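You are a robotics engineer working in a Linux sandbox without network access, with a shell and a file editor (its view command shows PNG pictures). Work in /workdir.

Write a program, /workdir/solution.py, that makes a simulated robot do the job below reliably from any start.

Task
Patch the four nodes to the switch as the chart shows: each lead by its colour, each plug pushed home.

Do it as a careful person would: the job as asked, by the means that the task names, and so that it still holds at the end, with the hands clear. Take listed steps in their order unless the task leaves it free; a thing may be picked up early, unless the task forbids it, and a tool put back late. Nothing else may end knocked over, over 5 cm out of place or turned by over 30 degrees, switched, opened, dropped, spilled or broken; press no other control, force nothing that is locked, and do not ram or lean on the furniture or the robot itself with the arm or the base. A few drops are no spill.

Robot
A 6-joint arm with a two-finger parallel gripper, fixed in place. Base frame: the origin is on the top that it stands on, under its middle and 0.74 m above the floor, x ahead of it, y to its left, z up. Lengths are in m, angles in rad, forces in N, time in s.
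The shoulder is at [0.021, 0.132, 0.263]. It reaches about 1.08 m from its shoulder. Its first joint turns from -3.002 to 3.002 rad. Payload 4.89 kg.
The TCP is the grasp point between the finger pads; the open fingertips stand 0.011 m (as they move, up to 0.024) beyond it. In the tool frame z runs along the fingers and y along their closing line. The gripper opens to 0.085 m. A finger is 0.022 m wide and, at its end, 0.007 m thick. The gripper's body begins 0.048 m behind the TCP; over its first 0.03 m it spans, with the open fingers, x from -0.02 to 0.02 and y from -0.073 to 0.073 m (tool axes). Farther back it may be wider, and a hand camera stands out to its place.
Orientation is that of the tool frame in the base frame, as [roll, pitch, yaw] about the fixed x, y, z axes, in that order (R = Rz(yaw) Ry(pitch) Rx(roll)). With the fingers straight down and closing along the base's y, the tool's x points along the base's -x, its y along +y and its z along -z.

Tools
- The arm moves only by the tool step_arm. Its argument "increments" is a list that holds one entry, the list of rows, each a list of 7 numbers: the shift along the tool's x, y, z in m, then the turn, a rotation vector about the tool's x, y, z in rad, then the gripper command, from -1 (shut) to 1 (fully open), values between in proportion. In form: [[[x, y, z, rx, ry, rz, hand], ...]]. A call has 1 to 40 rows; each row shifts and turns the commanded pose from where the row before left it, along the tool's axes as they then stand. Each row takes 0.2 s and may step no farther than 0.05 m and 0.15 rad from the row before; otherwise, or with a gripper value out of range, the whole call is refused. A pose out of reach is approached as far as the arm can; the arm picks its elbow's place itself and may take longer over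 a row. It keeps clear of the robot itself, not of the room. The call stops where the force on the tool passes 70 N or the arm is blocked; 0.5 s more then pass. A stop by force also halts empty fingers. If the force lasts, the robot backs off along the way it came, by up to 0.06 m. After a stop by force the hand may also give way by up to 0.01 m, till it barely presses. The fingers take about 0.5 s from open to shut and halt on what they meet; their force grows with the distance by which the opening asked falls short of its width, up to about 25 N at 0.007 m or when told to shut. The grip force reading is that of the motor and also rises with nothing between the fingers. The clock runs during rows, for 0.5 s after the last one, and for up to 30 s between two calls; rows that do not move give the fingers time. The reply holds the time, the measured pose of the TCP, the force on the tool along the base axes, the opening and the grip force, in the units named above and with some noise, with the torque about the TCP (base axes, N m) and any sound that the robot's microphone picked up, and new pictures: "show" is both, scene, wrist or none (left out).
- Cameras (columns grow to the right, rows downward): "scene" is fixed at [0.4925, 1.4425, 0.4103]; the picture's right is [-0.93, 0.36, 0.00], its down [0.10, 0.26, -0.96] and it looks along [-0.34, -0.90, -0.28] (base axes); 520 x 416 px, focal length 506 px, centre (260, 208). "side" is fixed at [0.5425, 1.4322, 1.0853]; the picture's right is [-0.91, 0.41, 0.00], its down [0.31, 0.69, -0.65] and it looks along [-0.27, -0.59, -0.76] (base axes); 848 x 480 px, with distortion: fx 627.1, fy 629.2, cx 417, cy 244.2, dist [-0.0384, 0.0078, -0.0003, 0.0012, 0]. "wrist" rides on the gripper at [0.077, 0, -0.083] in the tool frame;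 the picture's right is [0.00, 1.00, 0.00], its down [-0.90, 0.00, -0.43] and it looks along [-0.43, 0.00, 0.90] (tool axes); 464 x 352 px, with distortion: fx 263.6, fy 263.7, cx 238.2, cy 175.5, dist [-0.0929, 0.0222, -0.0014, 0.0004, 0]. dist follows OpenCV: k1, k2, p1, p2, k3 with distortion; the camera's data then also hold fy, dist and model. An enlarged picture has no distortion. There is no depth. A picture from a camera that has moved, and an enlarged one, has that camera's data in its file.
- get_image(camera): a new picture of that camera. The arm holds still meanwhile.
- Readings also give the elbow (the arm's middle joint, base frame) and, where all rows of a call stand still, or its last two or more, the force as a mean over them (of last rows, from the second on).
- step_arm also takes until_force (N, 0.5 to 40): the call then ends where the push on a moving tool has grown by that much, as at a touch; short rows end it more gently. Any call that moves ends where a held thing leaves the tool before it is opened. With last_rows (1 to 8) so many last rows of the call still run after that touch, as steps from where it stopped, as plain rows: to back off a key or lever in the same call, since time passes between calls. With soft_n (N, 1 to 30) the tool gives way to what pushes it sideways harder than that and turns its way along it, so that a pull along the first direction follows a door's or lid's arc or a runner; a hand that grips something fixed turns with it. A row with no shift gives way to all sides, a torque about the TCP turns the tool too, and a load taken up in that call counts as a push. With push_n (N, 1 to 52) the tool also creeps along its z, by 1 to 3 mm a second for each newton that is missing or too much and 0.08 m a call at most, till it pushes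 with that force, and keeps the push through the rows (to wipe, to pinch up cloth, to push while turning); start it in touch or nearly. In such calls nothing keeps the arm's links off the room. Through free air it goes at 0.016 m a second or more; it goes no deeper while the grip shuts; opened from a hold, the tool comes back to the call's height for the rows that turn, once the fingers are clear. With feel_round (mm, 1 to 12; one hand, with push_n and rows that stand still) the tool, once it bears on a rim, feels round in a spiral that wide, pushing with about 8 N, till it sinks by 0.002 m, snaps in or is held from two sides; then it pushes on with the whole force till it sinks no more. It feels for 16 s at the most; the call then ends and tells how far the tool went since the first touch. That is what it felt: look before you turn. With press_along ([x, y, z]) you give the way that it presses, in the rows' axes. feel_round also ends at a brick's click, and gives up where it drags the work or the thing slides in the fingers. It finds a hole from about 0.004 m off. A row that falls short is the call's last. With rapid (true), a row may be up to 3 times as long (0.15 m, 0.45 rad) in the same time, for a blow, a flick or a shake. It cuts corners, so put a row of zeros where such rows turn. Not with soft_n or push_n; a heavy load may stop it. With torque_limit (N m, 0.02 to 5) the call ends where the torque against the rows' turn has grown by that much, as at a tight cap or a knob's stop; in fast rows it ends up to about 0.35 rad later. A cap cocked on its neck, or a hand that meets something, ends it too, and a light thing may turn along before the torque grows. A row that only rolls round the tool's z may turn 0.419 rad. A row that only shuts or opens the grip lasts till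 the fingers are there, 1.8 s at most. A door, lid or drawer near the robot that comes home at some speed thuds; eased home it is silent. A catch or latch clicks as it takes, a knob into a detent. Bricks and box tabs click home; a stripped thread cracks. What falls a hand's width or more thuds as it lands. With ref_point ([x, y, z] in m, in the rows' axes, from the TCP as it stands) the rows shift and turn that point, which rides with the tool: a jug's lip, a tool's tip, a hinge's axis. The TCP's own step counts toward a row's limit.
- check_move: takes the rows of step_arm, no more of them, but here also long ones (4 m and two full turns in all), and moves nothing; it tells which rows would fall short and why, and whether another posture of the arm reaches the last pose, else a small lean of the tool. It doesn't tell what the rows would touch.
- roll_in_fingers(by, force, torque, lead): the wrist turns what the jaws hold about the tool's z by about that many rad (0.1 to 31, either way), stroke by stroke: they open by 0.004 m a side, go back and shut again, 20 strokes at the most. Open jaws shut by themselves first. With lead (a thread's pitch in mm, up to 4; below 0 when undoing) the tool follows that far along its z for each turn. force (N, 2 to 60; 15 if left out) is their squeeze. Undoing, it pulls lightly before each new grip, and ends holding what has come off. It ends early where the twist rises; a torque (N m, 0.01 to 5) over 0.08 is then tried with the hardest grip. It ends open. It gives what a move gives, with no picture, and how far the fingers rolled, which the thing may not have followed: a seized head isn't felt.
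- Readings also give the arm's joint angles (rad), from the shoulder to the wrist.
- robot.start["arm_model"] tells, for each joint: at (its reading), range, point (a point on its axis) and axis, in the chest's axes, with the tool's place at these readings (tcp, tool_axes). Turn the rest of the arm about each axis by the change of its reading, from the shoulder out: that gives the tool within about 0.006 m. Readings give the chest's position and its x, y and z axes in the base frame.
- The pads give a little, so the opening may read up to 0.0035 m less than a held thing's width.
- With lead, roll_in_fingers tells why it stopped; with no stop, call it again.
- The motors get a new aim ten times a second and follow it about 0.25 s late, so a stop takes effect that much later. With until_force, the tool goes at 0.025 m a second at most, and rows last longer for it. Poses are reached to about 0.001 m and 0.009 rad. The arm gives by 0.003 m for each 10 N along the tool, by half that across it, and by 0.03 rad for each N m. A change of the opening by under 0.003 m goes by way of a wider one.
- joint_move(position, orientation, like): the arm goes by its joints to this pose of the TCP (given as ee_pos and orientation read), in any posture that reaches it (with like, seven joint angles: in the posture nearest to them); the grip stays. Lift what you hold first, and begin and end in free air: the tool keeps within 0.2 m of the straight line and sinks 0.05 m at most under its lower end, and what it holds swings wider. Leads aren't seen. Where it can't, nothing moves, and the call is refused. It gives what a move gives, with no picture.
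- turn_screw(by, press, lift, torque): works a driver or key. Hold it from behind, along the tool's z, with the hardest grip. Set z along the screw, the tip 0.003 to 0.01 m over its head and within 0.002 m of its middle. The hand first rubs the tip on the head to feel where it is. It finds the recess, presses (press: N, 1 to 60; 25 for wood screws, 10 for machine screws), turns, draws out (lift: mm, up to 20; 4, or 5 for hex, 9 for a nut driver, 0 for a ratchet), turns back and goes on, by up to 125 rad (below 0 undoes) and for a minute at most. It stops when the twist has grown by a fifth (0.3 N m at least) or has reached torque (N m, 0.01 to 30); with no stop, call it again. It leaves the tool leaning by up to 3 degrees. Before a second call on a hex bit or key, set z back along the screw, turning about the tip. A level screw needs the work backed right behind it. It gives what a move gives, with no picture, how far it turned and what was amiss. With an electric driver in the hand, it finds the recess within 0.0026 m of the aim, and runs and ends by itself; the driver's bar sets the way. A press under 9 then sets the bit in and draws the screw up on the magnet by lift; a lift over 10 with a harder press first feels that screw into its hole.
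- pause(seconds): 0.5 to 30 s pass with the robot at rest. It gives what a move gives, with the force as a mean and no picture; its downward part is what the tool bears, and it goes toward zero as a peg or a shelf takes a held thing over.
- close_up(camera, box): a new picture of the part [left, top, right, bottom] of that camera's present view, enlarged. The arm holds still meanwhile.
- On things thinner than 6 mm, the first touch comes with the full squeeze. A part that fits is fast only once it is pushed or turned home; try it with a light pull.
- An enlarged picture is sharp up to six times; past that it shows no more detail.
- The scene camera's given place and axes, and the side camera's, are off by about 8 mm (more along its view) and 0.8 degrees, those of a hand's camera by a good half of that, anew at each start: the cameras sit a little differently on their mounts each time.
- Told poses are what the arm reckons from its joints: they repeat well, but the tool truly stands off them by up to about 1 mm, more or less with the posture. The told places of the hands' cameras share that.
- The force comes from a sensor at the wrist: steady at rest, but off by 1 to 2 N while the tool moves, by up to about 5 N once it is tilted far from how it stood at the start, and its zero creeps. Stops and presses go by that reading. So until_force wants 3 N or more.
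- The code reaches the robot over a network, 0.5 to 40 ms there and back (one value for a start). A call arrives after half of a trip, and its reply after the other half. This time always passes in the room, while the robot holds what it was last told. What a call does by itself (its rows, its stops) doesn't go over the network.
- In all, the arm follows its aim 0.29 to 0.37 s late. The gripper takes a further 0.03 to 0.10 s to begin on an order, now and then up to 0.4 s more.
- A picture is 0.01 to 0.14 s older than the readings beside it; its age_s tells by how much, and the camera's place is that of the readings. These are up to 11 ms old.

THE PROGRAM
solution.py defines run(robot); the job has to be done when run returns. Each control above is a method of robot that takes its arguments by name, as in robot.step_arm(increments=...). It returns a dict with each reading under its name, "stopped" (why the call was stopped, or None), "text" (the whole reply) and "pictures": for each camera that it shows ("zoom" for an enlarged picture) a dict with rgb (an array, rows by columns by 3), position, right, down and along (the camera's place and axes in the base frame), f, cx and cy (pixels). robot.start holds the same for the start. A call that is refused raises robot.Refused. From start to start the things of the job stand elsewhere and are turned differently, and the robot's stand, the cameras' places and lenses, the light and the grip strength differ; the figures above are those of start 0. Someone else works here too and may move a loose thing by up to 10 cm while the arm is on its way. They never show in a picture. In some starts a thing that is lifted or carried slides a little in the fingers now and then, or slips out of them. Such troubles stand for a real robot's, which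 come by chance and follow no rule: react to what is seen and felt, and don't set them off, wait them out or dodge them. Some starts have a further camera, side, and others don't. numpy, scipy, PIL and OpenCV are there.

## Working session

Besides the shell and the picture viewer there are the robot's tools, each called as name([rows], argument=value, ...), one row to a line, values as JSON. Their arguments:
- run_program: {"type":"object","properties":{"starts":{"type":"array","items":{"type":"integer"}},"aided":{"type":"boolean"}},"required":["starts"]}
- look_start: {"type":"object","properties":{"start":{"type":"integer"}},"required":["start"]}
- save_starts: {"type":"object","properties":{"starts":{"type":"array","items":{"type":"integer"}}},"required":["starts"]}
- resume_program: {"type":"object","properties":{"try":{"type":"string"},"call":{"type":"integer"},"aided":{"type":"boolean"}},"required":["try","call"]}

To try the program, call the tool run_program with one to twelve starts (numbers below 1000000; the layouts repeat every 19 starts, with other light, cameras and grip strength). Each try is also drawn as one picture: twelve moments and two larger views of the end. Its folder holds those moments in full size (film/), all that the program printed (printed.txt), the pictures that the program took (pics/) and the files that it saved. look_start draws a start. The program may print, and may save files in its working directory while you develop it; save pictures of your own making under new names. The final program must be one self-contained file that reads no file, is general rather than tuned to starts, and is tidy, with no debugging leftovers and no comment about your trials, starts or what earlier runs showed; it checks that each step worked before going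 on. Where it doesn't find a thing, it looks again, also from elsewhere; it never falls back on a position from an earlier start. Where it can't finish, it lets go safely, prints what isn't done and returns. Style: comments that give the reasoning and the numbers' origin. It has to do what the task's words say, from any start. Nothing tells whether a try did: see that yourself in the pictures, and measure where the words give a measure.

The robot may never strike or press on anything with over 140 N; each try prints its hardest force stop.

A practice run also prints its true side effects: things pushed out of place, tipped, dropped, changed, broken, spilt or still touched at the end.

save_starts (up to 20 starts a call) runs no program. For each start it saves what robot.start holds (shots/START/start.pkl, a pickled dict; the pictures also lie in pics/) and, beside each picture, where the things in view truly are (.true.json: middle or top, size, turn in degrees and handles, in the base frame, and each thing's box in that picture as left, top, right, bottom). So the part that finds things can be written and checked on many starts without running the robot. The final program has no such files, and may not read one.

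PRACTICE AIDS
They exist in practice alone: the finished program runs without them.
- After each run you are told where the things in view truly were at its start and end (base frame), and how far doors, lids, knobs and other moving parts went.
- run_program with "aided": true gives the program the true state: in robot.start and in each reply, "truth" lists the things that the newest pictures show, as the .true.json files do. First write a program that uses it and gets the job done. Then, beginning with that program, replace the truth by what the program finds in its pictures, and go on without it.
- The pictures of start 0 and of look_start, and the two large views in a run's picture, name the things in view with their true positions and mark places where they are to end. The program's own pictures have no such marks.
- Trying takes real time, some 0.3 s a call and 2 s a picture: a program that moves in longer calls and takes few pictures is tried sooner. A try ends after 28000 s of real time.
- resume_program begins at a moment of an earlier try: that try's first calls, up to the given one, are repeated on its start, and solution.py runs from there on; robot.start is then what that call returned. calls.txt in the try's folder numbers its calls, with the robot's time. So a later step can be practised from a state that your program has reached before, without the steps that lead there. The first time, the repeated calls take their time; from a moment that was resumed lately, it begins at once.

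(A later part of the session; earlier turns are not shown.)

```bash
cd /workdir && sed -n 1395,1642p solution.py; sed -n 425,500p runs/040_start769/calls.txt | awk '{printf "%s:%s ",$1,$4} END{print ""}'
```

```text
            return False
        grasps = Room(self.scene, plug).cable_grasps(plug, self.scene.crossing(colour) + 0.02)
        for angle, grasp in itertools.product((2, 1.6, 1.2, 0.8), [grasp for grasp in grasps if grasp.cost < 2 * CLEAN][:8]):
            drawn = Pose(self.rig((0.15, PORTS[port] + side * 0.06, TIP + 0.015)), turn(-angle * side * UP) @ grasp.tool.R)
            ways = [self.at_height(grasp.tool, TIP + 0.015), drawn]
            if self.arm.can(drawn_back(grasp.tool, CLEAR), grasp.tool, *ways):
                self.laid[colour].append(drawn.p)
                self.pick(colour, plug, grasp)
                self.carry(*[way * self.hold.inverse() for way in ways])
                self.let_go()
                return True
        return False

    def roll_over(self, colour, plug):
        """Lets a plug that is held on its side down at 55 degrees; from 41 on it tips onto its flat.

        The hand's knuckles then need 25 mm under the fingertips. If one way round didn't help, the other is tried.
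        """
        room, anchor = Room(self.scene, plug), self.anchor(colour)
        first = (anchor[1] if anchor else 1) * (-1) ** self.tipped[colour]  # back against the loop's slope
        for way_round, yaw, (_, place) in itertools.product((first, -first), (0, 45, -45), self.places_for(colour, plug)[:12]):
            place = place.nudged([0, 0, 0, 0, 0, yaw * DEG])
            rolled = self.at_height(place, 0.028).nudged([0, 0, 0, way_round * 55 * DEG, 0, 0])
            away = [self.at_height(rolled, 0.07) * self.hold, self.at_height(place, 0.11) * self.hold]
            clear = gaps(rolled * self.hold, 0.03, np.vstack([room.firm, room.things]))[0] > 0.01
            if clear and self.arm.can(self.at_height(self.held(), LOW) * self.hold, *away[::-1], rolled * self.hold):
                self.carry(*self.overhead(place, self.trailing_side(colour, plug)), self.at_height(place, 0.11))
                self.carry(self.at_height(rolled, 0.07))
                self.carry(rolled)
                self.arm.open_to(0.03)
                self.hold = None
                self.arm.move(*away, step=0.02, either_way=False)
                return

    # ------------------------------------------------------------ handling a plug

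    def held(self):
        return self.arm.aim * self.hold.inverse()

    def trailing_side(self, colour, plug):
        return 0 if self.anchor(colour) else self.scene.side(colour, plug)

    def pick(self, colour, plug, grasp):
        """Checks from close by that the plug is still there, takes it, and checks the grip by its width."""
        arm, tool = self.arm, grasp.tool
        arm.set_opening(grasp.opening)
        self.travel(drawn_back(tool, CLEAR))
        if not arm.move(drawn_back(tool, 0.05), step=0.015, until_force=SNAG):
            raise Trouble(f"something is in the way over the {colour} plug")
        if not grasp.by_cable:
            around = plug(corners((-0.03, -0.02, 0), (0.035, 0.02, 0)))
            view = LeadView(self.enlarged(self.look(), around), self.mount, self.white)
            lying = plug.p[2] < self.rig.p[2] + BOOT[2] + 0.001  # one picture gives no height, but the bench does
            others = [other for other in self.scene.plugs[colour] if other is not plug]
            seen, misfit = fit_plug([view], colour, plug, (0.003, 0.003, 0 if lying else 0.001, 0, 0.08, 0.1), others)
            if misfit > 0.45 or np.linalg.norm(seen.p - plug.p) > 0.007:
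                raise Trouble(f"the {colour} plug isn't where it was")
            if misfit < 0.15:
                tool = seen * plug.inverse() * tool
                tool = tool.shifted(UP * max(0, self.rig.p[2] + 0.0008 - lowest(tool)))
        arm.move(drawn_back(tool, 0.04), step=0.01)
        play = (arm.aim.p - arm.pose.p) * [1, 1, 0]
        if not arm.move(tool.shifted(play), step=0.01, until_force=5) and arm.pose.p[2] > tool.p[2] + 0.002:
            raise Trouble(f"the fingers met something beside the {colour} plug")
        self.close_on(colour, plug, grasp, tool)

    def close_on(self, colour, plug, grasp, tool):
        """The hand reads about 0.0146 across a boot's width, 0.0125 across its height, 0.019 edge to edge and 0.003 on a cable.

        It shuts gently, in the smallest steps that it can make, because a boot that is struck aslant
        or squeezed edge to edge snaps over hard.
        """
        arm = self.arm
        if not grasp.by_cable:
            for width in np.linspace(grasp.opening, 0.015, 1 + int((grasp.opening - 0.015) / 0.00305))[1:]:
                arm.open_to(width)
        if grasp.by_cable or arm.opening < 0.017:
            arm.open_to(0)
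        self.hold = grasp.hold.shifted(grasp.hold.R @ tool.local(arm.pose.p) * [1, 0, 1])
        self.askew.pop(colour, None)
        if (0.0015 < arm.opening < 0.0055) if grasp.by_cable else (ON_SIDE <= arm.opening < 0.0162):
            return
        if grasp.by_cable or not 0.0115 < arm.opening < 0.0205:
            raise Trouble(f"the fingers didn't close on the {colour} lead as they should")
        # A lead mostly untwists by itself once it is moved by its cable or its other plug.
        self.tipped[colour] += 1
        if arm.opening < ON_SIDE and self.tipped[colour] > 1:
            self.roll_over(colour, plug)
        else:
            self.askew[colour] = plug.p
        raise Trouble(f"the {colour} plug didn't lie flat")

    def overhead(self, place, side):
        """Plug poses straight over here and over `place`: as high as may be, or low if the lead is plugged in (no `side`).

        Even from on high the other plug's nose trails on the bench, and it falls over to the side that it trails on.
        So the last stretch must come from its `side`, or the lead would land crossed or twisted.
        """
        stops, ways = [self.held(), place], []
        if side and side * place.local(stops[0].p)[1] < 0.025:
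            stops.insert(1, place.nudged([0, side * 0.05, 0, 0, 0, 0]))
        for stop in stops:
            lifts = (self.at_height(stop, level) for level in np.arange(HIGH if side else LOW, 0.04, -0.025))
            ways += itertools.islice((lift for lift in lifts if self.arm.can(*[way * self.hold for way in ways + [lift]])), 1)
        return ways

    def carry(self, *ways):
        """Takes the held plug through these poses."""
        arrived = self.arm.move(*[pose * self.hold for pose in ways], step=0.02, either_way=False, until_force=SNAG)
        if self.arm.opening < 0.0015:
            raise Trouble("the lead slipped out of the fingers")
        if not arrived:
            raise Trouble("the lead was stopped on its way")

    def line_up(self, colour, port, touched):
        """Looks at the port and at the plug in the fingers, which may have slid.

        The picture is ten times less sure along its line of sight than across it, unless the nose
        has `touched` the rig and so told how far it stands out.
        """
        self.carry(seat(self.rig, port, NOSE + 0.02))
        view, plug = self.look(), self.arm.pose * self.hold.inverse()
        close = LeadView(self.enlarged(view, np.vstack([plug(CONE_SHAPE), self.rig(port_place(port) + 0.012 * UP)]), 16),
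                         self.mount, self.white, slack=8)
        self.track_rig([(view, spot_ports(view, self.rig, 0.008)), (close, spot_ports(close, self.rig, 0.004, 0.0095))], 0)
        # The pads mirror the plug's colour, and the boot's top mirrors the hand.
        for low, high in (((-0.016, 0.0052, -0.006), (0.013, 0.012, 0.006)), ((-0.016, -0.012, -0.006), (0.013, -0.0052, 0.006)),
                          ((-0.0075, -0.012, 0.006), (0.009, 0.012, 0.006))):
            close.mask_out(plug(corners(low, high)))
        seen, misfit = fit_plug([close], colour, plug, (0.0003 if touched else 0.005, 0.001, 0.005, 0, 0.2, 0))
        shift, pitch = plug.local(seen.p), pitch_of(plug) - pitch_of(seen)
        sight = plug.local(close.camera.p) / np.linalg.norm(plug.local(close.camera.p))
        along = (shift @ sight) * sight * (not touched)
        if misfit > 0.08:
            return
        if np.linalg.norm((shift - along)[::2]) < 0.001 and abs(pitch) < 6 * DEG:
            self.hold = self.hold.shifted(-shift * [0, 1, 0])  # only the jaws' own lopsidedness
        else:
            self.hold = plug.nudged([*(shift - along / 2), 0, pitch, 0]).inverse() * self.arm.pose

    def insert(self, colour, plug, port):
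        """Brings the held plug, which lay at `plug`, home."""
        above = seat(self.rig, port, 0.055).shifted((LOW - PORT_HEIGHT) * UP)
        self.carry(above)
        for attempt in range(3):
            if self.arm.opening < ON_SIDE:  # gripped aslant, it seemed wider till it was jolted square
                self.tipped[colour] += 1
                self.carry(seat(self.rig, port, 0.055), above)
                self.roll_over(colour, plug)
                raise Trouble(f"the {colour} plug was on its side in the fingers")
            self.line_up(colour, port, touched=attempt > 0)
            if gaps(seat(self.rig, port) * self.hold, 0.02, rig_balls(self.rig))[0] < 0:
                raise Trouble(f"the {colour} plug sits too badly in the fingers to be pushed home")
            mouth = seat(self.rig, port, NOSE + 0.004)
            self.carry(mouth)
            self.arm.settle_at(mouth * self.hold)
            if self.push_home(port):
                return
        raise Trouble(f"the {colour} plug doesn't go into port {port}")

    def push_home(self, port, again=False):
        """Pushes in small steps till the latch snaps, tries it with a pull and lets go. False if it isn't fast.

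        As measured: the nose slides in under 5 N, the latch begins to bear 6 mm from home and snaps at 10 to 13 N.
        A plug that holds without a snap may only be jammed, so it counts once it was taken anew and pushed `again`.
        """
        arm, out = self.arm, self.rig.R[:, 0]
        unloaded = arm.force

        def state():
            return (arm.force - unloaded) @ out, (arm.pose.p - (seat(self.rig, port) * self.hold).p) @ out

        push, felt, snapped = 0.0, False, False
        for _ in range(18):
            # The arm gives 0.4 mm per N, so a step of 1.5 mm adds under 4 N.
            arm.shift(-out * (0.003 if push < 3.5 else 0.0015), step=0.003, rest=2)
            (push, to_go), snapped = state(), "snap" in arm.reading["text"]
            on_rim = push > 6.5 and to_go > NOSE - 0.003
            if snapped or push > 17 or to_go < -0.005 or (on_rim and felt):
                break
            if on_rim:
                self.hold, felt = self.hold.shifted([to_go - NOSE, 0, 0]), True
                arm.send([], rest=2, push_n=7, feel_round=4, press_along=(-out @ arm.aim.R).tolist())
        deepest = to_go
        for _ in range(10):  # a loose plug slides out under 4 N
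            arm.shift(out * (0.001 + 0.0004 * max(push - 1, 0)), rest=2)
            push, to_go = state()
            if push < -4.5 or to_go > deepest + 0.004:
                break
        if push > -4.5 or to_go > deepest + (0.003 if snapped else 0.0012):
            return False
        arm.shift(-out * 0.0015)
        if snapped or again:
            self.home.add(port)
        self.release(0.020)
        return True

    def push_again(self, colour, port):
        """Takes a plug that sits in its port but isn't known to be fast, and pushes it home."""
        plug, hold = seat(self.rig, port, 0.003), hold_on(0.003, TILT)
        self.pick(colour, plug, Grasp(0, plug * hold, 0.021, hold))
        if not self.push_home(port, again=True):
            self.insert(colour, plug, port)

    def release(self, opening):
        self.arm.open_to(opening)
        self.hold = None
        self.arm.shift(-0.07 * self.arm.aim.R[:, 2], step=0.02)

    def let_go(self):
        """Sets down what the fingers hold, clear of the rig, and lifts the hand away, upright."""
        arm = self.arm
        if self.hold and arm.opening > 0.0015 and lowest(arm.pose) > self.rig.p[2] + 0.006:
            arm.shift(self.rig.R[:, 0] * max(0, 0.07 - self.rig.local(arm.pose.p)[0]), until_force=4)
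            arm.shift(UP * (self.rig.p[2] + 0.002 - lowest(arm.pose)), until_force=4)
        if self.hold or lowest(arm.pose) < self.rig.p[2] + LOW:
            self.release(arm.opening + (0.007 if self.hold else 0))
        if arm.aim.R[2, 2] > -np.cos(35 * DEG):
            upright = Pose(arm.aim.p + 0.05 * UP, hand_axes(yaw_of(arm.aim), 0))
            arm.send(arm.line(arm.aim, upright, 0.02), until_force=15)

    def patch(self):
        """Looks anew before each step, since a lead that is moved drags on the others."""
        for _ in range(45):
            self.survey()
            if not self.undone():
                return
            colour, in_the_way = self.next_lead()
            try:
                self.advance(colour, in_the_way)
            except Trouble as trouble:
                print(f"{trouble}; looking again")
                self.failures[colour] += 1
                self.let_go()


def run(robot):
    job = Job(robot)
    try:
        job.find_rig()
        job.read_chart()
        job.patch()
    except Exception as trouble:  # whatever went wrong, the hand must not be left holding a lead
        print(f"Stopped: {trouble}")
        with contextlib.suppress(Trouble):
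            job.let_go()
    missing = [port for port in PORTS if port not in job.home]
    print("Not patched: " + ", ".join(missing) if missing else "All four leads are patched and latched.")
425:step_arm 426:step_arm 427:step_arm 428:get_image 429:close_up 430:step_arm 431:step_arm 432:step_arm 433:step_arm 434:step_arm 435:step_arm 436:step_arm 437:step_arm 438:step_arm 439:step_arm 440:step_arm 441:step_arm 442:step_arm 443:step_arm 444:step_arm 445:step_arm 446:step_arm 447:step_arm 448:step_arm 449:step_arm 450:step_arm 451:step_arm 452:step_arm 453:get_image 454:step_arm 455:get_image 456:step_arm 457:get_image 458:step_arm 459:get_image 460:step_arm 461:get_image 462:step_arm 463:get_image 464:step_arm 465:get_image 466:step_arm 467:step_arm 468:get_image 469:close_up 470:step_arm 471:step_arm 472:step_arm 473:step_arm 474:step_arm 475:step_arm 476:step_arm 477:step_arm 478:get_image 479:close_up 480:step_arm 481:step_arm 482:step_arm 483:step_arm 484:step_arm 485:step_arm 486:step_arm 487:step_arm 488:step_arm 489:step_arm 490:step_arm 491:step_arm 492:step_arm 493:step_arm 494:step_arm 495:step_arm 496:step_arm 497:step_arm 498:step_arm 499:step_arm 500:step_arm 
```

```bash
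cd /workdir && python - <<'E'
from PIL import Image, ImageDraw
import glob
ds=['runs/040_start769']+sorted(glob.glob('runs/041_start*'))
W,H=320,243
im=Image.new('RGB',(W*5,H*4))
for k,d in enumerate(ds):
    z=sorted(glob.glob(d+'/pics/*_zoom.png'))[0]
    a=Image.open(z).convert('RGB').rotate(180).resize((W,H))
    w=sorted(glob.glob(d+'/pics/*_wrist.png'))[-1]
    b=Image.open(w).convert('RGB').rotate(180).resize((W,H))
    ImageDraw.Draw(a).text((3,3),d[-3:],fill=(255,0,255))
    x=(k%5)*W;y=(k//5)*2*H
    im.paste(a,(x,y)); im.paste(b,(x,y+H))
im.save('last_ten.png')
E
md5sum solution.py old/final_040.py runs/041_start778/solution.py; grep -n -E "open\(|np\.load|imread|imwrite|truth|pickle" solution.py; cat runs/04[01]_start*/printed.txt | sort | uniq -c
```

```text
e8d66c004b7a56e4454e8d522f4f0404  solution.py
e8d66c004b7a56e4454e8d522f4f0404  old/final_040.py
e8d66c004b7a56e4454e8d522f4f0404  runs/041_start778/solution.py
     19 All four leads are patched and latched.
      1 the blue plug didn't lie flat; looking again
      1 the fingers met something beside the red plug; looking again
      3 the yellow plug didn't lie flat; looking again
```

View /workdir/last_ten.png

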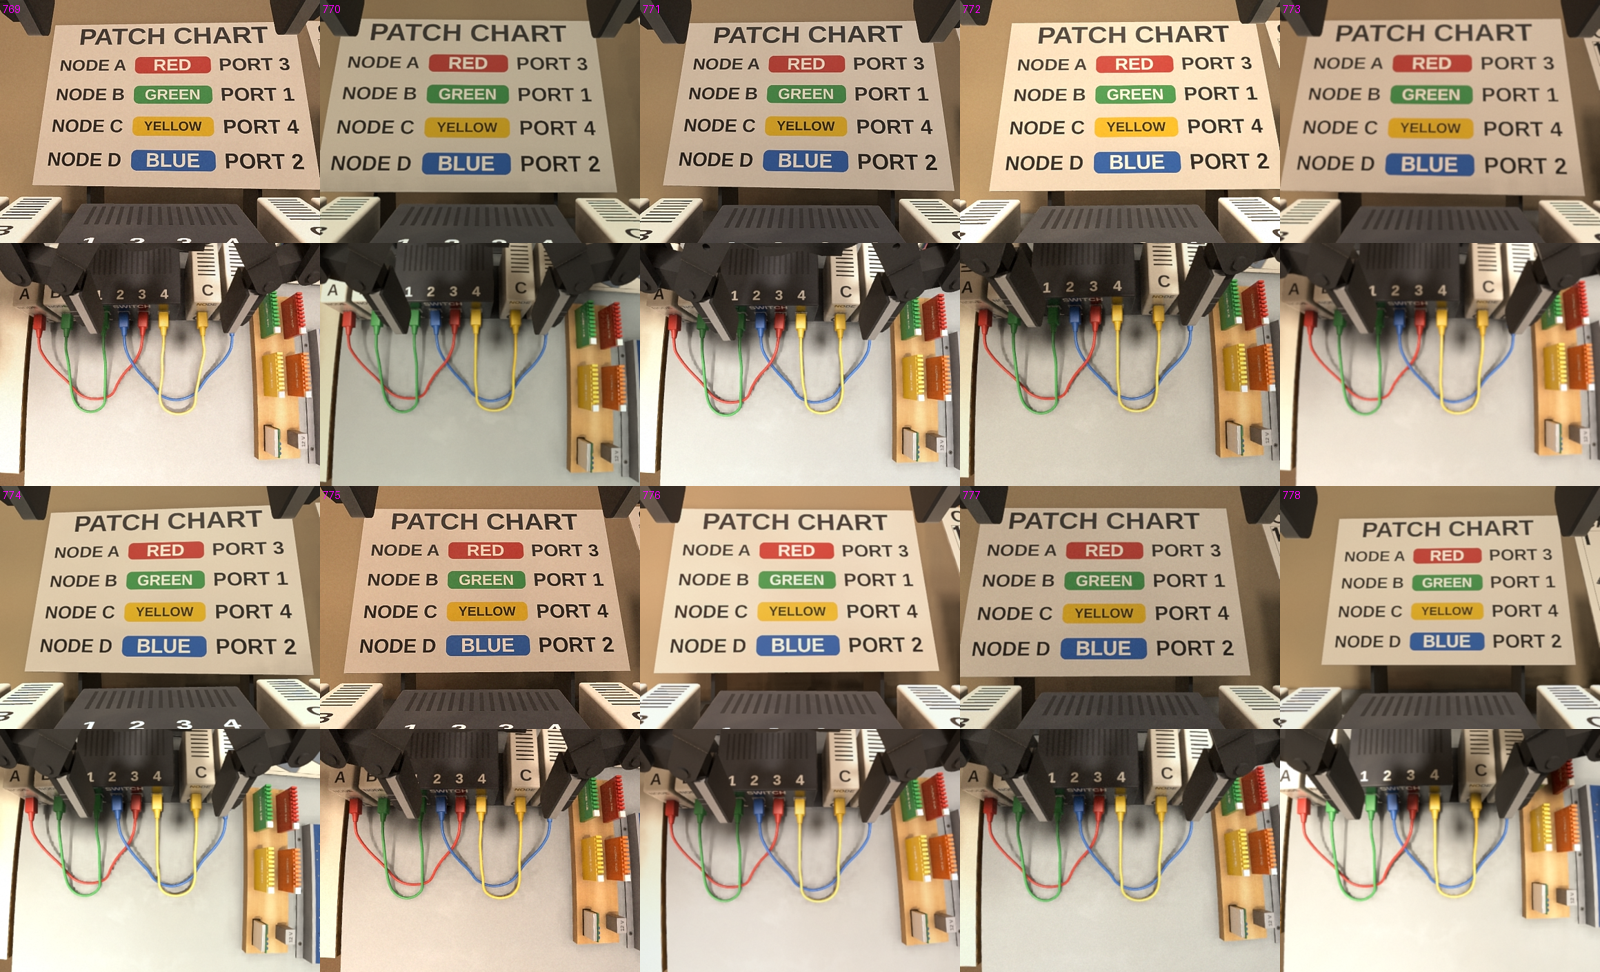

